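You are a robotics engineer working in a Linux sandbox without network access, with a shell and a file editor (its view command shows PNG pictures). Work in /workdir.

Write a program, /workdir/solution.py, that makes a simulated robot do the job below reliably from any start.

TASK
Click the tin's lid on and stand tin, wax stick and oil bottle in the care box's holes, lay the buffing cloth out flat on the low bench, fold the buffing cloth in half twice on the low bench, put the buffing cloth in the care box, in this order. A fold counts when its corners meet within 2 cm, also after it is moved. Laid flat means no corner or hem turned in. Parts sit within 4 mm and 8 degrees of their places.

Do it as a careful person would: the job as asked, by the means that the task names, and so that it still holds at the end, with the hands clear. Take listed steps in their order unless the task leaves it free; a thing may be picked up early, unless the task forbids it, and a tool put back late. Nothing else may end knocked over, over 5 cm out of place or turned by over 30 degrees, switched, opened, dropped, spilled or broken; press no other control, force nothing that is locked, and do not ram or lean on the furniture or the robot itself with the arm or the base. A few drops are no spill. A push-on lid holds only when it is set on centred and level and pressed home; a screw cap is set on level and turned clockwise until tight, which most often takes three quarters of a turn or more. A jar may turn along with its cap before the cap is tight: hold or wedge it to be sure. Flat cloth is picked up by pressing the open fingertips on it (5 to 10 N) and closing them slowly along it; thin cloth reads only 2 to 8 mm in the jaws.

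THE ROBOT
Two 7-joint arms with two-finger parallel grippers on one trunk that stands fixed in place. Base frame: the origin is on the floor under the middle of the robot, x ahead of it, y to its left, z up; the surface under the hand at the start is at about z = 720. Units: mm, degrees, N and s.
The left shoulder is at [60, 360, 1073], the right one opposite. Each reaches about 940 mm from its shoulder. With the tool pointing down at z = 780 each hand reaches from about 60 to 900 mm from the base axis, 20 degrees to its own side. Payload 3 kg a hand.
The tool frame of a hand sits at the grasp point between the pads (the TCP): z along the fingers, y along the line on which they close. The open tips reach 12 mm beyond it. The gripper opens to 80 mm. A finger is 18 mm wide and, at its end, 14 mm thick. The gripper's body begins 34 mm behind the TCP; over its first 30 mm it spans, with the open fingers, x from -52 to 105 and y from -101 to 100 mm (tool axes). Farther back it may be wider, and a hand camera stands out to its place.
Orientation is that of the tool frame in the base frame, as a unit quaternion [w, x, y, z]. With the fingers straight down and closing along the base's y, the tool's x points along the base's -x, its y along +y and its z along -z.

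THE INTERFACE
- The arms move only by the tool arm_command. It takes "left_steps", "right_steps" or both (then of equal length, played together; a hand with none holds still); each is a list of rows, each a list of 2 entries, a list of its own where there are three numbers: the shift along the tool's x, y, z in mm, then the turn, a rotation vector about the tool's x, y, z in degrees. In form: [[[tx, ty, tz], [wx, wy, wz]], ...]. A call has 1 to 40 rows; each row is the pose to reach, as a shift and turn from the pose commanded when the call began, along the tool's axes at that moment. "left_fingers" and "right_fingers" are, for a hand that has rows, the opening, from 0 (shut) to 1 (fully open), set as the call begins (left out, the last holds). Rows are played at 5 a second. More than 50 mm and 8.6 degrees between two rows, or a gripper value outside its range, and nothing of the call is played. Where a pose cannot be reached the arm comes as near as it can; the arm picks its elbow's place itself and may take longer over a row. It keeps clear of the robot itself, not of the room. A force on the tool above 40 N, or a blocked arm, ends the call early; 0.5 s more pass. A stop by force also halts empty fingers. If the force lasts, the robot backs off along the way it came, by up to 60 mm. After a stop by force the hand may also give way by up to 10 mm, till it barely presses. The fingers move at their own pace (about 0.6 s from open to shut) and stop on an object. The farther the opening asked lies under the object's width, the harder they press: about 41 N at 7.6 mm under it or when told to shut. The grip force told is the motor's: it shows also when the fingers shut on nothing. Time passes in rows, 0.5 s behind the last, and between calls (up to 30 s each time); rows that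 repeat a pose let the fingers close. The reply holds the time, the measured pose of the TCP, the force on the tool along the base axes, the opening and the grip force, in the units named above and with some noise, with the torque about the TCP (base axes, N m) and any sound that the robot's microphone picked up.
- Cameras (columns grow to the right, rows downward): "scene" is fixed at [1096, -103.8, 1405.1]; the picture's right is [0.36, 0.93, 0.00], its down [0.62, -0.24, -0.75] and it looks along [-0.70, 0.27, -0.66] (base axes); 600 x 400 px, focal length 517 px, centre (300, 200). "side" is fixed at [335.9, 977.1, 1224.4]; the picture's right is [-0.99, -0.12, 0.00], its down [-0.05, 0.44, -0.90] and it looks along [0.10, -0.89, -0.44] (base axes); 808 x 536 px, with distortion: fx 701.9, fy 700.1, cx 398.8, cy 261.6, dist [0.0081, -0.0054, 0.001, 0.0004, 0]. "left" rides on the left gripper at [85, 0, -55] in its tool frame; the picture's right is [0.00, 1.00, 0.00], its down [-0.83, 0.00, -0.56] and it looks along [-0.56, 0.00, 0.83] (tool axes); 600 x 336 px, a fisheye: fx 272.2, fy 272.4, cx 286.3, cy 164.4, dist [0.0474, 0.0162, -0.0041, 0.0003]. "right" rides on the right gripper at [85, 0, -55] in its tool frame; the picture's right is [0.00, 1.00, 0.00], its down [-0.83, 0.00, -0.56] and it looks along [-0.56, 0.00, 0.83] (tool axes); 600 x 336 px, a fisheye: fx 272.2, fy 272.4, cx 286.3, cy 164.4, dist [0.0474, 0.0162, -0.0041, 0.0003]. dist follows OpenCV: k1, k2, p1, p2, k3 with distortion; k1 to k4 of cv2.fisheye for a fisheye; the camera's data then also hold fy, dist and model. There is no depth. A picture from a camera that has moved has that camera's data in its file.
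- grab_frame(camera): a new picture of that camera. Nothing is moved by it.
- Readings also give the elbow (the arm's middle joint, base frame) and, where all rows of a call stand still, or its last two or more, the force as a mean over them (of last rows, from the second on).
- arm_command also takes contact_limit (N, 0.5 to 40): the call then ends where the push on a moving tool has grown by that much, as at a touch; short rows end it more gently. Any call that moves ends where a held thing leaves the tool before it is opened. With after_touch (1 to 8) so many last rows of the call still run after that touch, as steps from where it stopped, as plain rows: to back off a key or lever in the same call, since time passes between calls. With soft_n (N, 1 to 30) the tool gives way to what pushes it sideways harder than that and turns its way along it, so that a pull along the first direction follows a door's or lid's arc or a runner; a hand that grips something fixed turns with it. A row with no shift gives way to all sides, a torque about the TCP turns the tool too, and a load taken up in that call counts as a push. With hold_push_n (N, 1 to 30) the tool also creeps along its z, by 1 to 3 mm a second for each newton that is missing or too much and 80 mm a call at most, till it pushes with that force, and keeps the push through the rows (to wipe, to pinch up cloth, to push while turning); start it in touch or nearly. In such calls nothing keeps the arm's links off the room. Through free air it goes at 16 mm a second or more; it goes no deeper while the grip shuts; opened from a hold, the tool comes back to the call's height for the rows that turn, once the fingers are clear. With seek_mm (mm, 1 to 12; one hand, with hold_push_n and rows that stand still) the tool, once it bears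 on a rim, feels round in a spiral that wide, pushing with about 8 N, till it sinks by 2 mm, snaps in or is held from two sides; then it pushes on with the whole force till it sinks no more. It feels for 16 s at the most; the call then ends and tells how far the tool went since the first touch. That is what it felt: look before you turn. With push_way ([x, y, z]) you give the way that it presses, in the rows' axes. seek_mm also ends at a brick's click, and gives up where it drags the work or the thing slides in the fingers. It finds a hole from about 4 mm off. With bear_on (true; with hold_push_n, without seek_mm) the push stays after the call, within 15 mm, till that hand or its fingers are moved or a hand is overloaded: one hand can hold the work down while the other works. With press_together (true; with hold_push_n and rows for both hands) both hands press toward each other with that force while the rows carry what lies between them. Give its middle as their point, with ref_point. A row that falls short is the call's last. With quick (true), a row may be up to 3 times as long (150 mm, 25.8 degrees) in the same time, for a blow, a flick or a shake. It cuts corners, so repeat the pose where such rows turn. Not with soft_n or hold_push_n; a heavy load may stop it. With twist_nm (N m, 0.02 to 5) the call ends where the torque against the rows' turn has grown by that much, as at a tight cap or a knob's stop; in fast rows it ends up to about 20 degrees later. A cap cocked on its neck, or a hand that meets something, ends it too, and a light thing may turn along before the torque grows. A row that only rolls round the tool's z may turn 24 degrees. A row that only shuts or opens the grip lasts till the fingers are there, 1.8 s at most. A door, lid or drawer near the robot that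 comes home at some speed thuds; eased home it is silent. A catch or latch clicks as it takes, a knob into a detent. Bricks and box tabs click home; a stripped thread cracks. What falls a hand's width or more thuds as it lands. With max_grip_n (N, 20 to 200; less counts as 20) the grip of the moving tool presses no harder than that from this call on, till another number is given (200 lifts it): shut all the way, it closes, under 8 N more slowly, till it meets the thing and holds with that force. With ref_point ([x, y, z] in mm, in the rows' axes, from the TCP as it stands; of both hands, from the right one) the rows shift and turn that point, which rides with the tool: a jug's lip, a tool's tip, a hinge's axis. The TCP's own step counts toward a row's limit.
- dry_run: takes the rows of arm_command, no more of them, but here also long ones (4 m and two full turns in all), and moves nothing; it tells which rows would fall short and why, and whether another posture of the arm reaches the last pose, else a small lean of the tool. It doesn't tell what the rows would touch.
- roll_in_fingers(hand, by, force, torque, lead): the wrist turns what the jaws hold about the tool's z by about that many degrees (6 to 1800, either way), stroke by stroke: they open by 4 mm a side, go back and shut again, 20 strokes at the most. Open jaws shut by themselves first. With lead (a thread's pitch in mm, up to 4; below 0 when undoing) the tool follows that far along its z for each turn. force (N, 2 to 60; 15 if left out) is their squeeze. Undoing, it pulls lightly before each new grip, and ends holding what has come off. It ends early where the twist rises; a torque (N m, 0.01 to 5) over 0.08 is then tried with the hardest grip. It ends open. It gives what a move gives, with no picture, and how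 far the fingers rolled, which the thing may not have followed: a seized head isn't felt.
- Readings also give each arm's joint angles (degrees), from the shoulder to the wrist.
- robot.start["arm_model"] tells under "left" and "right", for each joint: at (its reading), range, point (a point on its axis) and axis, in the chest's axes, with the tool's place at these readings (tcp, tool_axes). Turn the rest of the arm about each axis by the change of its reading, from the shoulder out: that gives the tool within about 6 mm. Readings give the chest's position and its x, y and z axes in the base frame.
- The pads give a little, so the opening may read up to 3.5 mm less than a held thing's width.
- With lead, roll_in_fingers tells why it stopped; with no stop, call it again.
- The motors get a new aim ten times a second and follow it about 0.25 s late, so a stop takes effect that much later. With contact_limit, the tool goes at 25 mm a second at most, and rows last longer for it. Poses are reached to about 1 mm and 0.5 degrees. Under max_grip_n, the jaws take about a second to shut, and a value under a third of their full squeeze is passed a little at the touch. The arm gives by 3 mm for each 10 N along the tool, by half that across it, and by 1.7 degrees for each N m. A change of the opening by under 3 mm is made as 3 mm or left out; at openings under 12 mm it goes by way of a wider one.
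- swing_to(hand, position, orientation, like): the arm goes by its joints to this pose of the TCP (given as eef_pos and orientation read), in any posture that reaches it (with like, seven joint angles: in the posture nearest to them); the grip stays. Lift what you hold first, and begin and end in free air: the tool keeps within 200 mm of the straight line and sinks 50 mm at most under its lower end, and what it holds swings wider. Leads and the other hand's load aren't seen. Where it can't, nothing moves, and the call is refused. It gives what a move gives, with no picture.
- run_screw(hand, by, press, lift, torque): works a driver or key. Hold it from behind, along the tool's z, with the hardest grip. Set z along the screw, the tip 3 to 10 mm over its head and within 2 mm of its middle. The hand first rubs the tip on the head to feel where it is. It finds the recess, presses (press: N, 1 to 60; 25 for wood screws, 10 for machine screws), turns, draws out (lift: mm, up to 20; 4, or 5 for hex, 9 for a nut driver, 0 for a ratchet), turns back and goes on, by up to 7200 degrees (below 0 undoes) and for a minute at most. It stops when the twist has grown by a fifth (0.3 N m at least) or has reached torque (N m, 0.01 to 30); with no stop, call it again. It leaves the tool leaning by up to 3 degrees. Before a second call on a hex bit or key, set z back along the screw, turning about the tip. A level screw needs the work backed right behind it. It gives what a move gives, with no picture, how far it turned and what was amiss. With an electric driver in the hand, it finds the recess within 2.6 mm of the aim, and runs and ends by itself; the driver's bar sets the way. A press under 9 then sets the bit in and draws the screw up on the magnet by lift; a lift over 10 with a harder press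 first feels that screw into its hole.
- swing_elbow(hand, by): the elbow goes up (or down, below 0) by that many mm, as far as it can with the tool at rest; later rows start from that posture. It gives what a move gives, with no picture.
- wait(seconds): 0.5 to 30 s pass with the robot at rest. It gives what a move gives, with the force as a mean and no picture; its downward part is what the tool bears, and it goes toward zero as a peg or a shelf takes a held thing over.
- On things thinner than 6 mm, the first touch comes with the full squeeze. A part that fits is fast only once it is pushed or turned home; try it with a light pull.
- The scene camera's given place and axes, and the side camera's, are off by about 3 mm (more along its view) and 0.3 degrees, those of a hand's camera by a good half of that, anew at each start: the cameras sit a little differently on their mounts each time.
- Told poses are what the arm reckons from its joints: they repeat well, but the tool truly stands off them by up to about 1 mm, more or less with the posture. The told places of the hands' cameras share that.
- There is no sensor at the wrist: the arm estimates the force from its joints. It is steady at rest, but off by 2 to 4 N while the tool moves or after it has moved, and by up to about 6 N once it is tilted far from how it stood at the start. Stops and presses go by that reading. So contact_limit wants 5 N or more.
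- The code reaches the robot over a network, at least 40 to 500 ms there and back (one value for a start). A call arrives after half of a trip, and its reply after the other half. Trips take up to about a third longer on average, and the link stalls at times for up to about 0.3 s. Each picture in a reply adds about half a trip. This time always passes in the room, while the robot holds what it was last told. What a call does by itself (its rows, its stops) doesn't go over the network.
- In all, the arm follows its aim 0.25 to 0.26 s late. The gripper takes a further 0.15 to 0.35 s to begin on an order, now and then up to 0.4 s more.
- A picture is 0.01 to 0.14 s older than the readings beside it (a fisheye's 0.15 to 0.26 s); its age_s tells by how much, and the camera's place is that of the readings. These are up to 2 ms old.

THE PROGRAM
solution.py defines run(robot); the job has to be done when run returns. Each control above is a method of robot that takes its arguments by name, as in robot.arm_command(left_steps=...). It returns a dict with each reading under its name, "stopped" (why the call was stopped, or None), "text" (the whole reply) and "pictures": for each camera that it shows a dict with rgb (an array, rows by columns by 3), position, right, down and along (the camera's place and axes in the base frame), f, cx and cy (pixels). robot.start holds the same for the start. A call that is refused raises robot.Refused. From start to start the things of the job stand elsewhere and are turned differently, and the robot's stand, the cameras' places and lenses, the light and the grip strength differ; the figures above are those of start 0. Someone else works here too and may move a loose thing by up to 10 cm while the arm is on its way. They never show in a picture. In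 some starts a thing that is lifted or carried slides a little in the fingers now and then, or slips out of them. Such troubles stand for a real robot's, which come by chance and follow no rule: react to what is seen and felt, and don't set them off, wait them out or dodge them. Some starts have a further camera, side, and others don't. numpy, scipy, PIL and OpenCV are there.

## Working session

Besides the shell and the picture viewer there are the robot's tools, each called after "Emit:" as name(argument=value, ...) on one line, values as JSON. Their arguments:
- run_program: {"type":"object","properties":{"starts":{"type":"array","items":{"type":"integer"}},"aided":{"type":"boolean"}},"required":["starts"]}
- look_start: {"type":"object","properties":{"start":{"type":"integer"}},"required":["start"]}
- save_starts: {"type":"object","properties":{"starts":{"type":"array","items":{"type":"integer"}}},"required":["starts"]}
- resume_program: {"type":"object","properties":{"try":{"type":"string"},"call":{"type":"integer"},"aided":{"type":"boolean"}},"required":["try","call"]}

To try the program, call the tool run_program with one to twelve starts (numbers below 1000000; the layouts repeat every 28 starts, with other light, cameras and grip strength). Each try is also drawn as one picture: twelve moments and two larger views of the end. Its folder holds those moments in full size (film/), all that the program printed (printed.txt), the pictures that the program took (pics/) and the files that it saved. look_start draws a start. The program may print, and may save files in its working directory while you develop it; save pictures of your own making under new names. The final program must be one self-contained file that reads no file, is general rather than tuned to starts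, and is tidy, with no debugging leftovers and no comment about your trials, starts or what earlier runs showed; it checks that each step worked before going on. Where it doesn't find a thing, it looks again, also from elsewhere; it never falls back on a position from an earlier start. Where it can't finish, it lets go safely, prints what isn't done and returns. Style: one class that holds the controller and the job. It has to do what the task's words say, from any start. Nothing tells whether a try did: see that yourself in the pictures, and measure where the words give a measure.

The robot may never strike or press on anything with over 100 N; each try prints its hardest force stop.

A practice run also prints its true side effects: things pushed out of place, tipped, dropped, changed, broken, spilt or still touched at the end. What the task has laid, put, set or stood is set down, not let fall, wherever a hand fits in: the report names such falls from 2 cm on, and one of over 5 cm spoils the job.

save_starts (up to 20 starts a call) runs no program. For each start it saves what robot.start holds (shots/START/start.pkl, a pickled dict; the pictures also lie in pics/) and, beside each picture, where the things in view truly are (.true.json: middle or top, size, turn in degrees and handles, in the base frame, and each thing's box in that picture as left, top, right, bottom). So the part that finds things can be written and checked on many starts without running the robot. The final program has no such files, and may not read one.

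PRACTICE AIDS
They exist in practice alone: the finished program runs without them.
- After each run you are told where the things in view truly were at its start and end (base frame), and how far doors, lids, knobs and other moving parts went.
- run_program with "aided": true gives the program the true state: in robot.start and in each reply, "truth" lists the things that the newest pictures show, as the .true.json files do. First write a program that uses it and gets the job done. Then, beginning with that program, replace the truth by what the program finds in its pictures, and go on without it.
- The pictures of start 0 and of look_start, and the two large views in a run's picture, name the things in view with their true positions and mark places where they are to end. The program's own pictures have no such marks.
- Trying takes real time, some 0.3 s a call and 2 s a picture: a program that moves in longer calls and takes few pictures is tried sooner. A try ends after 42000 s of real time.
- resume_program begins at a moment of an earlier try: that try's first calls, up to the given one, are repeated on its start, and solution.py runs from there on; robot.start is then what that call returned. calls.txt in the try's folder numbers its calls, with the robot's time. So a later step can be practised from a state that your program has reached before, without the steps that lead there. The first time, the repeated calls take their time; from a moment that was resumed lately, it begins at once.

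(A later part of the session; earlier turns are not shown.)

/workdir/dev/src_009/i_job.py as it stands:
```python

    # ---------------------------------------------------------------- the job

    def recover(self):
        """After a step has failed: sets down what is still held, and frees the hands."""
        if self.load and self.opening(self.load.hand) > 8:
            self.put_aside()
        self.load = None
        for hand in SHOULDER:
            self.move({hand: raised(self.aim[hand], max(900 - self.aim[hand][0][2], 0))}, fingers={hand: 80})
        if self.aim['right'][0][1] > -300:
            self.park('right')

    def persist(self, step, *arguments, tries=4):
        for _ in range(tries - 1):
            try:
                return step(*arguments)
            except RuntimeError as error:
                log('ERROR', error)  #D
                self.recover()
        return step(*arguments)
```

```bash
cd /workdir && cat src/e_sheet.py src/i_job.py src/z_dev.py dev/c2.py dev/build.sh dev/fake3.py
```

```text
def largest_patch(mask):
    """The pixels (column, row) round the largest patch of a mask."""
    mask = cv2.morphologyEx(mask.astype(np.uint8), cv2.MORPH_OPEN, np.ones((3, 3), np.uint8))
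    contours = cv2.findContours(mask, cv2.RETR_EXTERNAL, cv2.CHAIN_APPROX_NONE)[0]
    contour = max(contours, key=cv2.contourArea, default=None)
    if contour is None or cv2.contourArea(contour) < 300:
        raise RuntimeError('the cloth is not to be seen')
    return contour[:, 0]


def cloth_outline(pictures, middle, reach, step, z=BENCH + 2):
    """The outline of the cloth on a level plane, within some reach of a point."""
    plane = grid(middle[:2] - reach, middle[:2] + reach, z, step)
    votes = sum(sample(evidence(picture, 'cloth'), project(picture, plane)) for picture in pictures)
    columns, rows = largest_patch(votes > 0).T
    return plane[rows, columns]


def area(outline):
    return cv2.contourArea(outline[:, :2].astype(np.float32))


def corner(outline, toward):
    """The point of an outline that sticks out most toward an azimuth, and whether it is a clean right angle."""
    around = np.roll(outline, -np.argmax(outline @ heading(toward)), 0)
    tip, hems, offsets = around[0], [], []
    for side in (around, around[::-1]):
        distance = np.linalg.norm(side - tip, axis=1)
        points = side[np.argmax(distance > 10):np.argmax(distance > 55)]
        if len(points) < 5:
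            return SimpleNamespace(point=tip, clean=False)
        hem = unit(points[-3:].mean(0) - points[:3].mean(0))
        hems.append(hem)
        offsets.append(abs(np.cross(points - tip, hem)[:, 2]).max())
    log('    corner', tip[:2].round(), 'angle %.0f' % np.degrees(np.arccos(hems[0] @ hems[1])), np.round(offsets, 1))  #D
    return SimpleNamespace(point=tip, clean=abs(hems[0] @ hems[1]) < 0.3 and max(offsets) < 7)


def quad(outline):
    """The four corners of a sheet (near right, near left, far left, far right), and how far its hems stray."""
    yaw = wrap(cv2.minAreaRect(outline[:, :2].astype(np.float32))[2], 90)
    corners = np.array([outline[np.argmax(outline @ heading(yaw + side))] for side in (225, 135, 45, 315)])
    polygon = corners[:, :2].astype(np.float32)
    return corners, max(abs(cv2.pointPolygonTest(polygon, (float(x), float(y)), True)) for x, y, _ in outline[::3])


def sides(corners):
    """Lengths of the near, left, far and right sides."""
    return np.linalg.norm(np.roll(corners, -1, 0) - corners, axis=1)


def lowest_sight(picture):
    """The line of sight to the lowest tip of the hanging cloth."""
    pixels = largest_patch(evidence(picture, 'cloth') > 0)
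    matrix = np.array([[picture['f'], 0, picture['cx']], [0, picture['fy'], picture['cy']], [0, 0, 1]])
    flat = cv2.fisheye.undistortPoints(pixels[None].astype(float), matrix, np.array(picture['dist'], float))[0]
    sights = flat @ np.array([picture['right'], picture['down']]) + picture['along']
    return unit(sights[np.argmin(sights[:, 2] / np.hypot(sights[:, 0], sights[:, 1]))])


def meeting(origins, sights):
    """The point nearest to some lines, and how far it is off them."""
    across = np.eye(3) - np.einsum('ij,ik->ijk', sights, sights)
    point = np.linalg.solve(across.sum(0), np.einsum('ijk,ik->j', across, origins))
    return point, np.linalg.norm(np.einsum('ijk,ik->ij', across, point - origins), axis=1).max()

    # ---------------------------------------------------------------- the job

    def take_stock(self):
        """Looks where the box stands, and if that is news, where the things are."""
        if self.find_box():
            names = ['tin'] if self.lid_on else ['lid', 'open tin']
            self.survey([name for name in names + ['stick', 'bottle'] if not (self.load and self.load.name == name)
                         and not (name in self.things and self.in_hole(name, self.things[name]))])

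    def recover(self):
        """After a step with the small things has failed: sets down what is still held, and frees the hands."""
        self.stay(SHOULDER, 3)
        if self.load and self.opening(self.load.hand) < 8:
            self.load = None
        for hand in SHOULDER:
            holds = self.load and self.load.hand == hand
            self.move({hand: raised(self.aim[hand], max(900 - self.aim[hand][0][2], 0))},
                      fingers=None if holds else {hand: 80})
        if self.load and self.load.hand == 'right':
            self.put_aside()
        if self.aim['right'][0][1] > -300:
            self.park('right')
        self.take_stock()
        if self.load:
            self.put_aside()

    def persist(self, step, *arguments, tries=4):
        for _ in range(tries - 1):
            try:
                return step(*arguments)
            except RuntimeError as error:
                log('ERROR', error)  #D
                self.recover()
        return step(*arguments)


import pickle, time, traceback
DEV = SimpleNamespace(n=0, truth=None, t=time.time())
TRUE = {'open tin': 'polish tin', 'tin': 'polish tin', 'lid': 'polish lid', 'stick': 'wax stick', 'bottle': 'oil bottle', 'cloth': 'buffing cloth', 'box': 'care box'}
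def log(*a):
    with open('log.txt', 'a') as f: print(*a, file=f)
def true(name):
    for t in DEV.truth or []:
        if t['name'] == TRUE[name] and 'centre' in t: return t
def dev_call(job, paths, first, options):
    DEV.n += 1; r = job.reading; DEV.truth = r.get('truth')
    known = ('eef_pos', 'orientation', 'force', 'torque', 'opening', 'angles', 'elbow', 'chest', 'clock', 'text', 'pictures', 'truth', 'stopped', 'joints allow', 'stops so far')
    extra = {k: v for k, v in r.items() if not any(w in k for w in known)}
    for h, p in paths.items():
        pm, rm = job.pose(h); g = p[first:first + 40][-1]
        log(f'  #{DEV.n} {h[0]} t={r["clock"]} rt={time.time()-DEV.t:.0f} n={len(p)} {",".join(k[:6] for k in options)} at {pm.round()} err {(pm-g[0]).round(1)} {angle_between(rm, g[1]):.1f} F {np.round(r[h+"_contact_force"])} op {r[h+"_opening"]} J {np.round(r[h+"_joint angles"]).astype(int).tolist()} {r["stopped"] or ""} {extra or ""}')
def dev_dry(job, hand, poses, reply):
    DEV.n += 1
    bad = [v for k, v in reply.items() if 'fall short' in k]
    if bad: log(f'  #{DEV.n} dry {hand} {poses[-1][0].round()} side {twist(hand, *poses[-1])[1]:.0f} FAIL', str(bad)[:140])
def dev_picture(job, hand, picture, reply):
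    DEV.n += 1; DEV.truth = reply.get('truth')
    import inspect
    note = [f.function for f in inspect.stack()[2:5] if f.function not in ('look', '<listcomp>')][0]
    log(f'  #{DEV.n} picture {hand} {note}', ' '.join(f"{k[0]}{np.array(true(k)['centre']).astype(int).tolist()}/{true(k)['tilt']}" for k in ('tin', 'lid', 'stick', 'bottle') if true(k)) if not getattr(DEV, 'cloth', 0) else '')
    if getattr(DEV, 'cloth', 0) and true('cloth'): t = true('cloth'); log('     cloth', np.array(t['own_corners']).astype(int).tolist(), 'top', t['top_z'], 'open', t['lies_open'])
    pickle.dump({'pic': picture, 'truth': DEV.truth, 'white': job.white[hand], 'load': job.load and dict(vars(job.load)), 'last': {k: v for k, v in job.reading.items() if k not in ('pictures', 'text', 'arm_model')}}, open(f'p{DEV.n:03d}_{note}.pkl', 'wb'))
def dev_thing(job, name, pose, note):
    t = true(name)
    if pose is None: return log('   ', note, name, 'None')
    log('   ', note, name, pose.middle.round(1), 'tilt %.0f az %.0f match %.2f' % (tilt(pose), azimuth(pose.axes[:, 2 if tilt(pose) > 1 else 0]), pose.match), t and f"err {(pose.middle - t['centre']).round(1)} true tilt {t['tilt']}")

def closeups(job, middle, name):
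    log('  ==', name)
    for side, slant in ((90, 0), (180, 15)):
        pose = job.viewpoint(at(middle, BENCH), 260, side, slant)
        if at_ease('left', pose): job.look('left', pose)

def orient(corners, stray, name):
    log('  ', name, sides(corners).round(), 'stray %.0f' % stray)
    return corners

def run(robot):
    import os, re
    m = re.search(r'start(\d+)', os.getcwd()); v = int(m.group(1)) if m else int(os.environ.get('V', 0))
    DEV.w = (40, 50)[v % 2]; DEV.press = (9, 15)[v // 2 % 2]; DEV.wipe = v // 4 % 2; DEV.rounds = 6
    log('variant', {k: x for k, x in vars(DEV).items() if k not in ('truth', 't', 'n')})
    job = CareBoxJob(robot)
    try:
        job.park('right')
        job.take_stock()
        if not os.environ.get('NORIGID'):
            job.persist(job.close_tin)
            for name in HOLES: job.persist(job.stow, name)
            job.find_box()
    except Exception as e:
        log('FATAL', traceback.format_exc()[-500:])
        job.load = None; job.recover()
    DEV.cloth = 1
    for attempt in range(2):
      try:
        corners = job.flatten()
        log('  == flat'); job.overlook(corners.mean(0) + (30, 0, 0), 330, 180)
        job.fold_once(corners)
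        corners = orient(*quad(job.see_cloth()), 'folded')
        closeups(job, corners.mean(0), 'halved')
        job.fold_again(corners)
        corners = orient(*quad(job.see_cloth()), 'folded twice')
        closeups(job, corners.mean(0), 'quartered')
        job.put_in_box(corners)
        log('  == boxed'); job.overlook(job.in_box(20, -40, FLOOR), 250, 180)
        job.overlook(job.in_box(20, 0, FLOOR), 440, 180)
        return
      except Exception as e:
        log('FATAL', traceback.format_exc()[-400:])
        if job.reading['clock'] > 520: return
        job.drop_cloth()
#!/bin/bash
# usage: build.sh main.py   (dev build)
cd /workdir; cat src/[a-y]_*.py src/z_dev.py "$@" > solution.py; python -m py_compile solution.py
import sys,os; sys.path[:0]=['/workdir','/workdir/dev']
import numpy as np, cv2, inspect
import fake2; from fake2 import S, NS
def poly(P):
    P=np.array([S.at(p,722) for p in P]); return np.vstack([np.linspace(a,b,int(np.linalg.norm(b-a)/2),endpoint=False) for a,b in zip(P,np.roll(P,-1,0))])
def install(f):
    bx,by=f.box.middle[:2]; f.cl=poly([(bx-70,by+400),(bx-90,by+520),(bx+50,by+560),(bx+90,by+380)])
    S.cloth_outline=lambda p,m,*a,**k:f.cl
    J=S.CareBoxJob
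    if not hasattr(J,'o'): J.o={k:getattr(J,k) for k in ('let_go','picture')}
    def let_go(job,hands,*a_,**k):
        who=inspect.stack()[1].function; who=inspect.stack()[2].function if who=='lay_doubled' else who
        l,r=job.aim['left'][0][:2],job.aim['right'][0][:2]; X=np.array([1.,0]); Y=np.array([0,1.])
        if who=='take_next_corner': u=S.unit(l-r); f.cl=poly([r,l,r+240*u+240*np.array([u[1],-u[0]])])
        if who=='lay_outward': x=job.near_end(400)[0]+20; f.cl=poly([(x,r[1]-10),(x,r[1]+335),(r[0],r[1]+335),(r[0],r[1]-10)])
        if who=='lay_inward': a=r-(28,14); f.cl=poly([a,a+350*Y,a+350*X+350*Y,a+350*X])
        if who=='fold_once': a=r-(14,10); f.cl=poly([a,a+175*Y,a+175*Y+350*X,a+350*X])
        if who=='fold_again': a=r-(10,14); f.cl=poly([a,a+175*Y,a+175*X+175*Y,a+175*X])
        if os.environ.get('VERB'): print('  ',who,(r-(bx,by)).round(),(l-(bx,by)).round())
        return J.o['let_go'](job,hands,*a_,**k)
    J.let_go=let_go
    def picture(job,hand):
        p,a=job.pose(hand); return {'position':p+a@S.CAMERA_AT}
    J.picture=picture
    S.lowest_sight=lambda p:S.unit(f.c['left'][0]+(30,-20,-410)-p['position'])
if __name__=='__main__':
    os.chdir(os.environ.get('T','/workdir/dev/tmp'))
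    for n in map(int,sys.argv[1:]):
        open('log.txt','w').close(); f=fake2.Fake(n); install(f); S.run(f); os.rename('log.txt',f'log{n}.txt')
        print(n,f.box.middle,'t %.0f'%f.t,{k:(o.middle-f.box.middle).round().astype(int).tolist() for k,o in f.obj.items()},'dry fails',open(f'log{n}.txt').read().count('FAIL'))
        os.system(f'grep -B1 -A0 ERROR log{n}.txt | cut -c1-200|head -8; grep -A12 FATAL log{n}.txt|head -14')
```

```bash
cd /workdir && cat src/g_rigid.py
```

```text
    # ---------------------------------------------------------------- finding the box and the things

    def in_box(self, x, y, z):
        return self.box.middle + self.box.axes @ (x, y, z)

    def seat(self, name):
        return self.in_box(*HOLES[name][:2], FLOOR + height(name) / 2)

    def in_hole(self, name, pose):
        return name in HOLES and tilt(pose) < 1 and np.linalg.norm(pose.middle - self.seat(name)) < 5

    def find_box(self):
        """Finds the box, and how far the left camera sits off its told place; tells whether the box has been moved."""
        old = self.box
        stowed = [name for name, pose in self.things.items() if self.in_hole(name, pose)]
        for target in (old.middle + (30, 80, 0) if old else (540, 60), (540, -120), (560, 240), (660, 60), (440, 0)):
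            box = spot_box(self.overlook(at(target, INSERT), 440, 180))
            if not box:
                continue
            if self.bench is None:
                self.bench = at(box.middle, BENCH)
            over = box.middle + box.axes @ (5, 116, INSERT + 150 + (60 if self.load else 0))
            box, error, contrast = fit_box([self.look('left', (over, tool(side))) for side in (235, 145, 55)], box)
            log('box', box.middle.round(1), round(azimuth(box.axes[:, 0]), 1), 'camera', error.round(1), 'contrast %.2f' % contrast)  #D
            if contrast > 0.4:
                self.box = box
                self.camera_error['left'] += error
                self.things.update({name: SimpleNamespace(middle=self.seat(name), axes=box.axes) for name in stowed})
                return old is None or np.linalg.norm(box.middle - old.middle) > 5
        raise RuntimeError('the care box was not found')

    def confirm_box(self, picture):
        box, _, contrast = fit_box([picture], self.box)
        shift = box.middle + 116 * box.axes[:, 1] - self.in_box(0, 116, 0)
        log('    box check', shift.round(1), 'contrast %.2f' % contrast)  #D
        if contrast < 0.3 or np.linalg.norm(shift) > 5:
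            raise RuntimeError('the box has been moved')

    def survey(self, names, around=None):
        """Looks for things from three sides: all over the board and the bench, or close round a point."""
        self.rise('left', 880)
        self.unwind('left')
        if around is None:
            views = [(self.in_box(-20, 200, BOARD), 320, 90, 30), (self.in_box(0, 200, BOARD), 320, 180, 30),
                     (self.in_box(50, 150, BOARD), 430, 180, 0)]
        else:
            views = [(around, 260, 80, 15), (around, 260, 190, 15), (around, 280, 135, -10),
                     (around, 300, 180, 35), (around, 300, 120, 35)]
        poses = [pose for pose in (self.viewpoint(*view) for view in views) if at_ease('left', pose)][:3]
        pictures = [self.look('left', pose) for pose in poses if self.can_follow('left', [pose])][::-1]
        for name in names:
            self.things.pop(name, None)
        for name in sorted(names, key=list(PROFILES).index):
            pose = search(name, pictures, self.box, self.things) if len(pictures) > 1 else None
            dev_thing(self, name, pose, 'survey')  #D
            if pose and pose.match > (0.5 if name == 'lid' else 0.08):
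                self.things[name] = pose

    def find(self, name):
        """Makes sure that a thing's place is known; unless it stands upright, it is looked at from close by."""
        for around in (None, self.in_box(-60, 330, BOARD), self.in_box(200, 200, BOARD), self.in_box(0, 0, BOARD)):
            if name not in self.things:
                self.survey([name], around)
        if name in self.things and tilt(self.things[name]) > 1:
            self.survey([name], self.things[name].middle)
        if name not in self.things:
            raise RuntimeError(f'the {name} was not found')
        return self.things[name]

    def confirm(self, name, picture):
        """Refits a thing in a close picture, and tells how far it moved; forgets it if it is no longer there."""
        old = self.things.pop(name)
        middle, spread = old.middle, np.array([4, 4, 0, 0, 0, 8])
        if tilt(old) < 1:
            middle = at(middle, terrain(self.box, outside(name, old)).max() + height(name) / 2)
        above = RIM - 4 if self.in_hole(name, old) else 0
        pose = climb(matcher(name, [picture], 4, self.things, above=above), middle, old.axes, spread)
        pose = climb(matcher(name, [picture], 1.5, self.things, above=above), pose.middle, pose.axes, spread / 4, 8, 30)
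        dev_thing(self, name, pose, 'confirm')  #D
        if pose.match < (0.6 if name == 'lid' else 0.15):
            raise RuntimeError(f'the {name} is no longer in its place')
        self.things[name] = pose
        return np.linalg.norm(pose.middle - old.middle)

    def obstacles(self, name, pose, ground):
        """Points of what stands round a pose, but for the named thing and the ground that it rests on."""
        points = grid(pose[0] - 250, pose[0] + 250, 0, 3).reshape(-1, 3)
        points[:, 2] = terrain(self.box, points)
        level = points[:, 2] <= ground + 1
        points[level & (np.linalg.norm(points[:, :2] - pose[0][:2], axis=1) < 75), 2] -= 10
        keep = ~level | (np.arange(len(points)) % 7 == 0)
        return np.vstack([points[keep]] + [outside(other, p) for other, p in self.things.items() if other != name])

    def choose(self, hand, name, poses, width, ground, before=(), enough=8):
        """Of some poses, the first that is clear enough of all else and in reach; failing that, the clearest."""
        gaps = [min(hand_gap(pose, width, self.obstacles(name, pose, ground)), enough) for pose in poses]
        order = [k for k in np.argsort(np.negative(gaps), kind='stable') if gaps[k] > 0.5 and at_ease(hand, poses[k])]
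        for k in order[:10]:
            if self.can_follow(hand, [*before, raised(poses[k], 100), poses[k]]):
                log('   chose', k, 'gap %.1f' % gaps[k], 'side %.0f' % twist(hand, *poses[k])[1])  #D
                return poses[k]
        return None

    # ---------------------------------------------------------------- picking and placing

    def grip_poses(self, name, lean=0):
        """Ways to take a thing: from above if it stands, else across it with the hand leaning toward its top."""
        thing = self.things[name]
        axis = thing.axes[:, 2]
        if tilt(thing) < 1:
            point = thing.middle + (GRIP_HEIGHT[name] - height(name) / 2) * UP
            sides = np.arange(45, 300, 15.0) if name != 'stick' else azimuth(thing.axes[:, 0]) + np.arange(0, 360, 90)
            return [(point, tool(side)) for side in sorted(sides, key=lambda side: abs(wrap(side - 165)))]
        point = thing.middle + axis * (height(name) / 2 - (12 if squat(name) else 18))
        point[2] = max(point[2], outside(name, thing)[:, 2].min() + 14.5 + 9 * np.sin(np.radians(lean)))
        return [(point, tool(azimuth(axis) + flip, lean, azimuth(-axis))) for flip in (0, 180)]

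    def ground_under(self, name):
        return terrain(self.box, outside(name, self.things[name])).min()

    def pick(self, hand, name, grip):
        """Takes a thing by the given pose, which follows the thing if a last look shows it a little elsewhere."""
        width = 2 * radius(name)
        self.rise(hand, 865)
        hover = raised(grip, max(outside(name, self.things[name])[:, 2].max() + 45 - grip[0][2], 60))
        self.move({hand: (at(grip[0], max(hover[0][2], 865)), grip[1])}, {hand: hover}, rest=2, fingers={hand: 80})
        old = self.things[name]
        if self.confirm(name, self.picture(hand)) > 12:
            raise RuntimeError(f'the {name} has been moved')
        thing = self.things[name]
        spin = thing.axes @ old.axes.T if name == 'stick' or tilt(thing) > 1 else np.eye(3)
        grip = thing.middle + spin @ (grip[0] - old.middle), spin @ grip[1]
        self.settle(hand, raised(grip, 32), fingers={hand: min(width + 18, 80)})
        if self.move({hand: grip}, step=8, contact_limit=8):
            self.things.pop(name)
            raise RuntimeError(f'the fingers met something on the way to the {name}')
        self.stay([hand], 3, 0)
        del self.things[name]
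        if abs(self.opening(hand) - width + 1) > 5:
            raise RuntimeError(f'the {name} is not in the fingers')
        position, axes = self.pose(hand)
        middle = (thing.middle - position) @ axes * (1, 0, 1)
        self.load = SimpleNamespace(name=name, hand=hand, middle=middle, axes=axes.T @ thing.axes)

    def holding_at(self, middle, axes):
        """The hand's pose, turned as given, that puts the middle of its load at a point."""
        return middle - axes @ self.load.middle, axes

    def carry(self, pose, over=0):
        """Carries the load to a pose, clear of what stands on the way."""
        hand, name = self.load.hand, self.load.name
        start = self.aim[hand]
        way = np.linspace(start[0], pose[0], 20)
        tops = [outside(other, thing)[:, 2].max() for other, thing in self.things.items()
                if np.linalg.norm(way[:, :2] - thing.middle[:2], axis=1).min() < 85]
        z = max(max([RIM, *tops]) + 14 + GRIP_HEIGHT[name], 820, start[0][2] + over)
        self.move({hand: (at(start[0], z), start[1])}, {hand: (at(pose[0], max(z, pose[0][2])), pose[1])},
                  {hand: pose}, step=30, rest=2)

    def release(self, spare=20):
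        hand, self.load = self.load.hand, None
        self.stay([hand], 2, min(self.opening(hand) + spare, 80))
        position, axes = self.aim[hand]
        self.move({hand: (position - 35 * axes[:, 2], axes)}, step=12)

    def set_down(self, pose):
        """Sets the load down at a pose, by touch, and lets go."""
        hand, name = self.load.hand, self.load.name
        self.carry(raised(pose, 15))
        self.move({hand: raised(pose, -12)}, step=4, contact_limit=6)
        position, axes = self.pose(hand)
        self.things[name] = SimpleNamespace(middle=position + axes @ self.load.middle, axes=axes @ self.load.axes)
        self.release()

    def free_spots(self, name):
        """Places on the bench in front of the board that the left hand reaches with ease."""
        spots = [self.in_box(x, y, BENCH) for x in (215, 245, 275) for y in (150, 200, 100, 50, 0, -50)]
        spots = [spot for spot in spots if np.linalg.norm(spot[:2] - SHOULDER['left']) < 775
                 and all(np.linalg.norm(spot[:2] - p.middle[:2]) > 90 for o, p in self.things.items() if o != name)]
        return sorted(spots, key=lambda spot: np.linalg.norm(spot[:2] - SHOULDER['left']) > 730)

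    def resting_poses(self, name, grip, lean, sides):
        """Poses of a hand with this grip that rest the thing on a free spot, leaning as given toward each side."""
        thing = self.things[name]
        axis = thing.axes[:, 2]
        spin = azimuth(axis) if tilt(thing) > 1 else azimuth(grip[1][:, 0])
        tip = turn(heading(spin + 90), lean - tilt(thing))
        lowest = ((outside(name, thing) - grip[0]) @ tip.T)[:, 2].min()
        poses = []
        for spot in self.free_spots(name):
            for side in sides:
                change = turn(UP, side - spin) @ tip
                poses.append((at(spot + change @ (grip[0] - thing.middle), BENCH - lowest), change @ grip[1]))
        return poses

    def stand_up(self, name):
        """Moves a thing to a free spot: upright if a hand can manage that, else lying so that it can next time."""
        slope, width, ground = tilt(self.things[name]), 2 * radius(name) + 18, self.ground_under(name)
        rock = 22 if squat(name) else 0
        if slope < 50:
            ways = [(hand, min(slope, lean), 0, range(55, 415, 45)) for hand in SHOULDER for lean in (30, 15, 0)]
        else:
            ways = [('left', 24, rock, (55, 40, 70)), ('left', 0, 90, (55,)), ('right', 0, 90, (55, 145, 190))]
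        self.unwind('left')
        for hand, lean, end_lean, sides in ways:
            if hand == 'right':
                self.park('left')
            for option in self.grip_poses(name, lean)[:1 if end_lean < 90 < 2 * slope else 6]:
                grip = self.choose(hand, name, [option], width, ground, enough=3)
                rest = grip and self.choose(hand, name, self.resting_poses(name, grip, end_lean, sides), width, BENCH,
                                            [raised(grip, 100)])
                if rest:
                    self.pick(hand, name, grip)
                    self.set_down(rest)
                    if hand == 'right':
                        self.park(hand)
                    return self.survey([name], self.things[name].middle)
        self.things.pop(name)
        raise RuntimeError(f'no hand can get at the {name}')

    def standing(self, name, firmly=False):
        """Has a thing stand upright in the left hand's reach, and if asked wholly on one level, as it must to be pressed on."""
        for _ in range(4):
            thing = self.find(name)
            ring = thing.middle + (radius(name) - 2) * np.array([heading(a) for a in range(0, 360, 20)])
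            handy = at_ease('left', (at(thing.middle, 880), tool(180)))
            if tilt(thing) < 1 and handy and not (firmly and np.ptp(terrain(self.box, ring)) > 0):
                return
            self.stand_up(name)
        raise RuntimeError(f'the {name} does not stand')

    def take(self, name):
        self.unwind('left')
        grip = self.choose('left', name, self.grip_poses(name), 2 * radius(name) + 18, self.ground_under(name))
        if grip is None:
            self.things.pop(name)
            raise RuntimeError(f'the left hand cannot get at the {name}')
        self.pick('left', name, grip)

    def put_aside(self):
        """Sets the load down on a free spot, turned as it is."""
        hand, name = self.load.hand, self.load.name
        axes = self.aim[hand][1]
        lowest = outside(name, SimpleNamespace(middle=0, axes=axes @ self.load.axes))[:, 2].min()
        poses = [self.holding_at(at(spot, BENCH - lowest), axes) for spot in self.free_spots(name)]
        pose = self.choose(hand, name, poses, 2 * radius(name) + 18, BENCH)
        if pose is None:
            raise RuntimeError(f'there is no free spot for the {name}')
        self.set_down(pose)

    # ---------------------------------------------------------------- lid, tin, wax stick and bottle

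    def over_tin(self, axes):
        """The hand's pose, turned as given, with the lid in it home on the tin."""
        rise = height('tin') - height('open tin') / 2 - height('lid') / 2
        return self.holding_at(self.things['open tin'].middle + rise * UP, axes)

    def press_lid(self, home):
        """Sets the lid on, feels for the rim if it sits high, and presses; tells whether it clicked."""
        self.settle('left', raised(home, 16))
        self.sounds = ''
        self.move({'left': raised(home, -6)}, step=3, contact_limit=6)
        log('   lid touch', (self.pose('left')[0] - home[0]).round(1))  #D
        if self.pose('left')[0][2] > home[0][2] + 4:
            self.stay(['left'], 3, hold_push_n=10, seek_mm=4)
            log('   lid seek', (self.pose('left')[0] - home[0]).round(1))  #D
        if 'snap' not in self.sounds and self.pose('left')[0][2] < home[0][2] + 4:
            self.stay(['left'], 8, hold_push_n=30)
            if 'snap' not in self.sounds:
                self.move({'left': raised(self.aim['left'], -16)}, step=1, contact_limit=40)
        log('   lid pressed', (self.pose('left')[0] - home[0]).round(1), self.sounds)  #D
        return 'snap' in self.sounds

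    def close_tin(self):
        """Clicks the lid on, and is left holding the shut tin by it."""
        self.standing('open tin', firmly=True)
        self.standing('lid')
        self.take('lid')
        side = azimuth(self.aim['left'][1][:, 0])
        sides = sorted(np.arange(45, 300, 15.0), key=lambda s: abs(wrap(s - side)))
        home = self.choose('left', 'open tin', [self.over_tin(tool(s)) for s in sides], 70, BOARD)
        if home is None:
            raise RuntimeError('the lid cannot be brought over the tin')
        for shift in (0, 2.5, -2.5):
            self.carry(raised(home, 70))
            if self.confirm('open tin', self.picture('left')) > 12:
                raise RuntimeError('the tin has been moved')
            home = self.over_tin(home[1])
            if self.press_lid((home[0] + shift * home[1][:, 0], home[1])):
                position, axes = self.pose('left')
                self.load.name, self.lid_on = 'tin', True
                self.load.middle = (self.things.pop('open tin').middle + 2 * UP - position) @ axes * (1, 0, 1)
                self.load.middle[2] = GRIP_HEIGHT['tin'] - height('tin') / 2
                return self.move({'left': raised(self.aim['left'], 30)})
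        raise RuntimeError('the lid did not click')

    def stow(self, name):
        """Stands a thing in its hole."""
        if not self.load:
            if self.in_hole(name, self.find(name)):
                return
            self.standing(name)
            self.take(name)
        axes = self.aim['left'][1]
        if name == 'stick':
            spins = wrap(azimuth(self.box.axes[:, 0]) - azimuth((axes @ self.load.axes)[:, 0]) + np.arange(0, 360, 90))
        else:
            spins = np.arange(-180, 180, 6.0)
        poses = [self.holding_at(self.seat(name), turn(UP, spin) @ axes) for spin in sorted(spins, key=abs)]
        home = self.choose('left', name, poses, self.opening('left') + 7, FLOOR, enough=3)
        if home is None:
            raise RuntimeError(f'the {name} cannot be brought over its hole')
        depth = INSERT - FLOOR
        self.carry(raised(home, depth + 30))
        self.confirm_box(self.picture('left'))
        self.settle('left', raised(home, depth + 6))
        self.move({'left': raised(home, -6)}, step=3, contact_limit=6)
        log('   insert', name, (self.pose('left')[0] - home[0]).round(1))  #D
        if self.pose('left')[0][2] > home[0][2] + 5:
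            self.stay(['left'], 3, hold_push_n=8, seek_mm=4)
            log('   seek', name, (self.pose('left')[0] - home[0]).round(1))  #D
        if self.pose('left')[0][2] > home[0][2] + 10:
            raise RuntimeError(f'the {name} did not go into its hole')
        self.things[name] = SimpleNamespace(middle=self.seat(name), axes=self.box.axes)
        self.release(7)
        self.move({'left': raised(home, 70)}, rest=2, fingers={'left': 80})
        self.confirm(name, self.picture('left'))
        if not self.in_hole(name, self.things[name]):
            del self.things[name]
            raise RuntimeError(f'the {name} does not stand in its hole')
```

```bash
cd /workdir && cat src/d_see.py
```

```text
def tint(rgb):
    """log(red / green) and log(blue / green) of each pixel."""
    logs = np.log(cv2.GaussianBlur(rgb.astype(np.float32), (0, 0), 0.6) + 6)
    return logs[..., [0, 2]] - logs[..., 1:2]


def bench_tint(picture):
    """The tint of the bench's wood in this camera: the commonest warm one among the light pixels on the bench."""
    pixels = project(picture, grid((350, -300), (900, 700), BENCH, 8))
    tints, light = sample(tint(picture['rgb']), pixels), sample(picture['rgb'], pixels).mean(2)
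    seen = (light > 0) & (pixels[..., 1] < 220)
    tints = tints[seen & (light >= np.median(light[seen]))]
    warm = tints[tints[:, 0] - tints[:, 1] >= np.median(tints[:, 0] - tints[:, 1])]
    return np.median(warm, 0)


def prepare(picture, white, pose, opening):
    """The picture with its tints, and with a mask of the pixels that the hand itself does not cover."""
    clear = np.zeros(picture['rgb'].shape[:2], np.float32)
    clear[2:-25, 2:-2] = 1
    for side in (-1, 1):
        finger = [(x, side * (opening / 2 + y), z) for x in (-10, 10)
                  for y, z in ((0, 12), (13, 12), (0, -8), (28, -22), (28, -34), (12, -34))]
        hull = cv2.convexHull(project(picture, np.array(finger) @ pose[1].T + pose[0]).round().astype(np.int32))
        cv2.fillConvexPoly(clear, hull, 0)
        cv2.polylines(clear, [hull], True, 0, 13)
    return dict(picture, clear=clear, tint=tint(picture['rgb']) - white)


def evidence(picture, colour):
    """From -1 (no) to 1 (yes) for each pixel: has it this colour? Greys are common, so they count for less."""
    if colour not in picture:
        u, v = picture['tint'][..., 0], picture['tint'][..., 1]
        if colour in ('grey', 'mirror'):
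            doubt = np.clip(-0.5 * (u + 0.025), -0.012, 0.012) if colour == 'grey' else 0
            margin = np.minimum(0.24 - np.hypot(u + 0.07, v - 0.07), doubt)
        else:
            hue, tolerance, least = COLOURS[colour]
            saturation = np.hypot(u, v)
            off = np.abs(wrap(np.degrees(np.arctan2(v, u)) - hue))
            margin = np.minimum(saturation - least, np.radians(tolerance - off) * saturation)
        picture[colour] = (np.clip(margin / 0.04, -1, 1) * picture['clear']).astype(np.float32)
    return picture[colour]


@lru_cache(maxsize=None)
def surface(name, step):
    """Points on a thing, about its middle, with their normals (as long as their areas) and colours."""
    points, normals, colours = [], [], []
    r0, z0 = 0, 0
    for r1, z1, colour in PROFILES[name]:
        rings = int(np.ceil(np.hypot(r1 - r0, z1 - z0) / step))
        for t in (np.arange(rings) + 0.5) / rings:
            r, z = r0 + t * (r1 - r0), z0 + t * (z1 - z0)
            count = 4 * int(np.ceil(r * 1.8 / step))
            for k in np.arange(count) + 0.5:
                if name == 'stick':
                    side, along = divmod(4 * k / count, 1)
                    out = heading(90 * side)
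                    point, girth = r * (out + (2 * along - 1) * heading(90 * side + 90)), 8 * r
                else:
                    out = heading(360 * k / count)
                    point, girth = r * out, 2 * np.pi * r
                points.append(point + (z - height(name) / 2) * UP)
                normals.append(((z1 - z0) * out + (r0 - r1) * UP) * girth / count / rings)
                colours.append(colour)
        r0, z0 = r1, z1
    return np.array(points, np.float32), np.array(normals, np.float32), np.array(colours)


def height(name):
    return PROFILES[name][-1][1]


def radius(name):
    return PROFILES[name][0][0]


def outside(name, pose, step=4):
    return surface(name, step)[0] @ pose.axes.T + pose.middle


def tilt(pose):
    return np.degrees(np.arccos(np.clip(pose.axes[2, 2], -1, 1)))


def terrain(box, points):
    """Height of the bench, the board or the box under these points."""
    x, y = np.moveaxis((points - box.middle) @ box.axes, -1, 0)[:2]
    z = np.where((abs(x) < 135) & (abs(y - 50) < 220), BOARD, BENCH)
    z = np.where((abs(x) < 120) & (abs(y) < 157.5), RIM, z)
    z = np.where((abs(x) < 112) & (abs(y + 37) < 112.5), FLOOR, z)
    z = np.where((abs(x) < 112) & (abs(y - 116) < 33.5), INSERT, z)
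    for hole_x, hole_y, half in HOLES.values():
        z = np.where(np.hypot(x - hole_x, y - hole_y) < half + 5, FLOOR, z)
    return z


def squat(name):
    return height(name) < 2 * radius(name)


def matcher(name, pictures, step, others=None, box=None, above=0):
    """A function that rates many poses of a thing at once: their scores, and those of a perfect match.
    What other things cover, or what is not above a height, does not count. With a box given, a pose must rest."""
    points, normals, colours = surface(name, step)
    kinds, kind = np.unique(colours, return_inverse=True)
    stacks = []
    for picture in pictures:
        most = np.ones_like(picture['clear'])
        for other, pose in (others or {}).items():
            hull = cv2.convexHull(project(picture, outside(other, pose)).round().astype(np.int32))
            cv2.fillConvexPoly(most, hull, -0.2)
            cv2.polylines(most, [hull], True, -0.2, 3)
        stacks.append(np.vstack([cv2.GaussianBlur(np.minimum(evidence(picture, k), most), (0, 0), 0.3 + 0.3 * step)
                                 for k in kinds]))

    def rate(middles, axes):
        axes = axes.astype(np.float32).transpose(0, 2, 1)
        where, facing = points @ axes + middles[:, None].astype(np.float32), normals @ axes
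        facing *= where[..., 2:] > above
        score, best = 0, 0
        for picture, stack in zip(pictures, stacks):
            rows, columns = picture['clear'].shape
            sight = picture['position'].astype(np.float32) - where
            distance = np.linalg.norm(picture['position'] - middles, axis=1, keepdims=True)
            area = np.maximum(np.einsum('ijk,ijk->ij', facing, sight), 0) * picture['f'] ** 2 / distance ** 3
            pixels = np.clip(project(picture, where), 0, (columns - 1, rows - 1)).astype(np.float32)
            best += (area * sample(picture['clear'], pixels)).sum(1)
            pixels[..., 1] += rows * kind
            score += (area * sample(stack, pixels)).sum(1)
        if box:
            gaps = np.sort(where[:, ::3, 2] - terrain(box, where[:, ::3]), axis=1)
            score -= 0.02 * best * (np.clip(gaps[:, 0] - 5, 0, 20) + np.clip(-gaps[:, gaps.shape[1] // 12] - 4, 0, 20))
        return score, best
    return rate


def climb(rate, middle, axes, spread, rounds=14, count=50):
    """The best pose nearby; spread gives the mm along and the degrees about x, y and z that are searched."""
    random = np.random.default_rng(0)
    mean, covariance = np.zeros(6), np.eye(6)
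    for _ in range(rounds):
        tries = random.multivariate_normal(mean, covariance, count)
        steps = tries * spread
        turns = Rotation.from_rotvec(steps[:, 3:], degrees=True).as_matrix()
        good = tries[np.argsort(-rate(middle + steps[:, :3], turns @ axes)[0])[:count // 5]]
        covariance = 0.4 * covariance + 0.6 * (good - mean).T @ (good - mean) / len(good)
        mean = good.mean(0)
    mean = mean * spread
    middle, axes = middle + mean[:3], Rotation.from_rotvec(mean[3:], degrees=True).as_matrix() @ axes
    score, best = (value[0] for value in rate(middle[None], axes[None]))
    return SimpleNamespace(middle=middle, axes=axes, score=score, match=score / max(best, 100))


def search(name, pictures, box, others):
    """Finds a thing, standing, leaning or lying, in pictures taken from two places or more."""
    plane = grid(box.middle - (230, 230, 0), box.middle + (400, 650, 0), BOARD + 15, 3)
    peaks = []
    for colour in TELLTALES[name]:
        for picture in pictures[:2]:
            heat = np.maximum(sample(evidence(picture, colour), project(picture, plane)), 0)
            heat = cv2.GaussianBlur(heat, (0, 0), 3)
            spots = np.argwhere((heat == cv2.dilate(heat, np.ones((13, 13)))) & (heat > 0.15))
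            peaks += [plane[i, j] for i, j in sorted(spots, key=lambda s: -heat[s[0], s[1]])[:10]]
    random = np.random.default_rng(0)
    rough, rate = matcher(name, pictures, 8, others, box), matcher(name, pictures, 4, others, box)
    found = []
    for lean in (0, 30, 90, 180) if squat(name) else (0, 90):
        guesses = []
        for peak in peaks:
            axes = Rotation.from_euler('ZY', [(a, lean) for a in random.uniform(0, 360, 150)], degrees=True).as_matrix()
            middles = peak + random.normal(0, 0.12 * height(name) + 6, (150, 3))
            middles[:, 2] = terrain(box, middles) + (radius(name) if lean == 90 else height(name) / 2)
            score = rough(middles, axes)[0]
            guesses.append((score.max(), middles[score.argmax()], axes[score.argmax()]))
        for _, middle, axes in sorted(guesses, key=lambda guess: -guess[0])[:3]:
            pose = climb(rate, middle, axes, (6, 6, 4, 12, 12, 20) if lean % 180 else (6, 6, 4, 0, 0, 20))
            if lean == 0 or (tilt(pose) > 15 if squat(name) else 50 < tilt(pose) < 130):
                found.append((pose.score * (1.15 if lean == 0 else 1), pose))
    return max(found, key=lambda entry: entry[0], default=(0, None))[1]


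def shades(picture):
    """Two images: one is high on the wood round the holes and low in them, one is high on the tops of the walls."""
    return np.moveaxis(picture['rgb'].astype(np.float32) @ np.array([[1, 0], [0, 0], [-0.7, 1]], np.float32), -1, 0)


def spot_box(picture):
    """The box's rough pose, by the pattern of its holes and walls; None if it is not in the picture."""
    plane = grid((100, -600), (1000, 600), 0, 2.5)
    views = [sample(image, project(picture, plane + z * UP)) for image, z in zip(shades(picture), (INSERT, RIM))]
    patch = grid((-135, -100), (135, 100), 0, 2.5)
    best = 0.4, None
    for yaw in range(-42, 43, 3):
        axes = turn(UP, yaw)
        x, y, _ = np.moveaxis(patch @ axes, -1, 0)
        wood = (abs(x) < 112) & (abs(y) < 33.5)
        light = (abs(x) < 120) & (y < 41.5) & ~wood
        for hole_x, _, half in HOLES.values():
            wood &= np.hypot(x - hole_x, y) > half
        likeness = sum(cv2.matchTemplate(view, pattern.astype(np.float32), cv2.TM_CCOEFF_NORMED)
                       for view, pattern in zip(views, (wood, light))) / 2
        i, j = np.unravel_index(likeness.argmax(), likeness.shape)
        if likeness[i, j] > best[0]:
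            middle = plane[i, j] + (135, 100, 0) - HOLES['tin'][1] * axes[:, 1]
            best = likeness[i, j], SimpleNamespace(middle=middle, axes=axes)
    log('    spot %.2f' % best[0])  #D
    return best[1]


def box_edges():
    """Points on the rims of the holes and on the edges of the walls' tops, with the ways to their light sides."""
    rims, walls = [], []
    for name, (x, y, half) in HOLES.items():
        for angle in np.arange(0, 360, 7.5) + 3.75:
            normal = heading(90 * round(angle / 90) if name == 'stick' else angle)
            rims.append(((x, y, INSERT) + half * heading(angle) / (heading(angle) @ normal), normal))
    for sign in (-1, 1):
        for edge in (-1, 1):
            walls += [((x, 116 + 37.3 * sign + 4 * edge, RIM), (0, -edge, 0)) for x in range(-105, 106, 7)]
            walls += [((116 * sign + 4 * edge, y, RIM), (-edge, 0, 0)) for y in (*range(88, 145, 3), *range(0, 70, 6))]
    return [np.array(edges, float).swapaxes(0, 1) for edges in (rims, walls)]


def fit_box(pictures, box):
    """Fits the box in close pictures. If they are several, taken with the hand turned differently, they also tell how
    far the camera sits off its told place. Gives the box's pose, that error and the contrast at the walls."""
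    edges = box_edges()

    def contrasts(v, images, width):
        error, totals = np.append(v[3:], (0, 0)), np.zeros((2, 2))
        for picture, pair in zip(pictures, images):
            for total, image, (points, normals) in zip(totals, pair, edges):
                sides = np.stack([points + width * normals, points - width * normals]) @ turn(UP, v[2]).T + at(v, 0)
                pixels = project(picture, sides - error[0] * picture['right'] - error[1] * picture['down'])
                (light, dark), seen = sample(image, pixels), sample(picture['clear'], pixels).min(0)
                total += seen @ np.tanh((light - dark) / 50), seen.sum()
        return totals[:, 0] / np.maximum(totals[:, 1], 60)

    v = np.array([*box.middle[:2], azimuth(box.axes[:, 0]), 0, 0][:5 if len(pictures) > 1 else 3])
    for width in (4, 2, 1.5):
        images = [[cv2.GaussianBlur(image, (0, 0), 0.6 * width) for image in shades(picture)] for picture in pictures]
        simplex = v + np.vstack([0 * v, np.eye(len(v)) * width / 2])
        v = minimize(lambda w: -contrasts(w, images, width) @ (1, 0.3), v, method='Nelder-Mead',
                     options={'initial_simplex': simplex, 'xatol': 0.03}).x
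    return SimpleNamespace(middle=at(v, 0), axes=turn(UP, v[2])), v[3:], contrasts(v, images, 4)[1]
```

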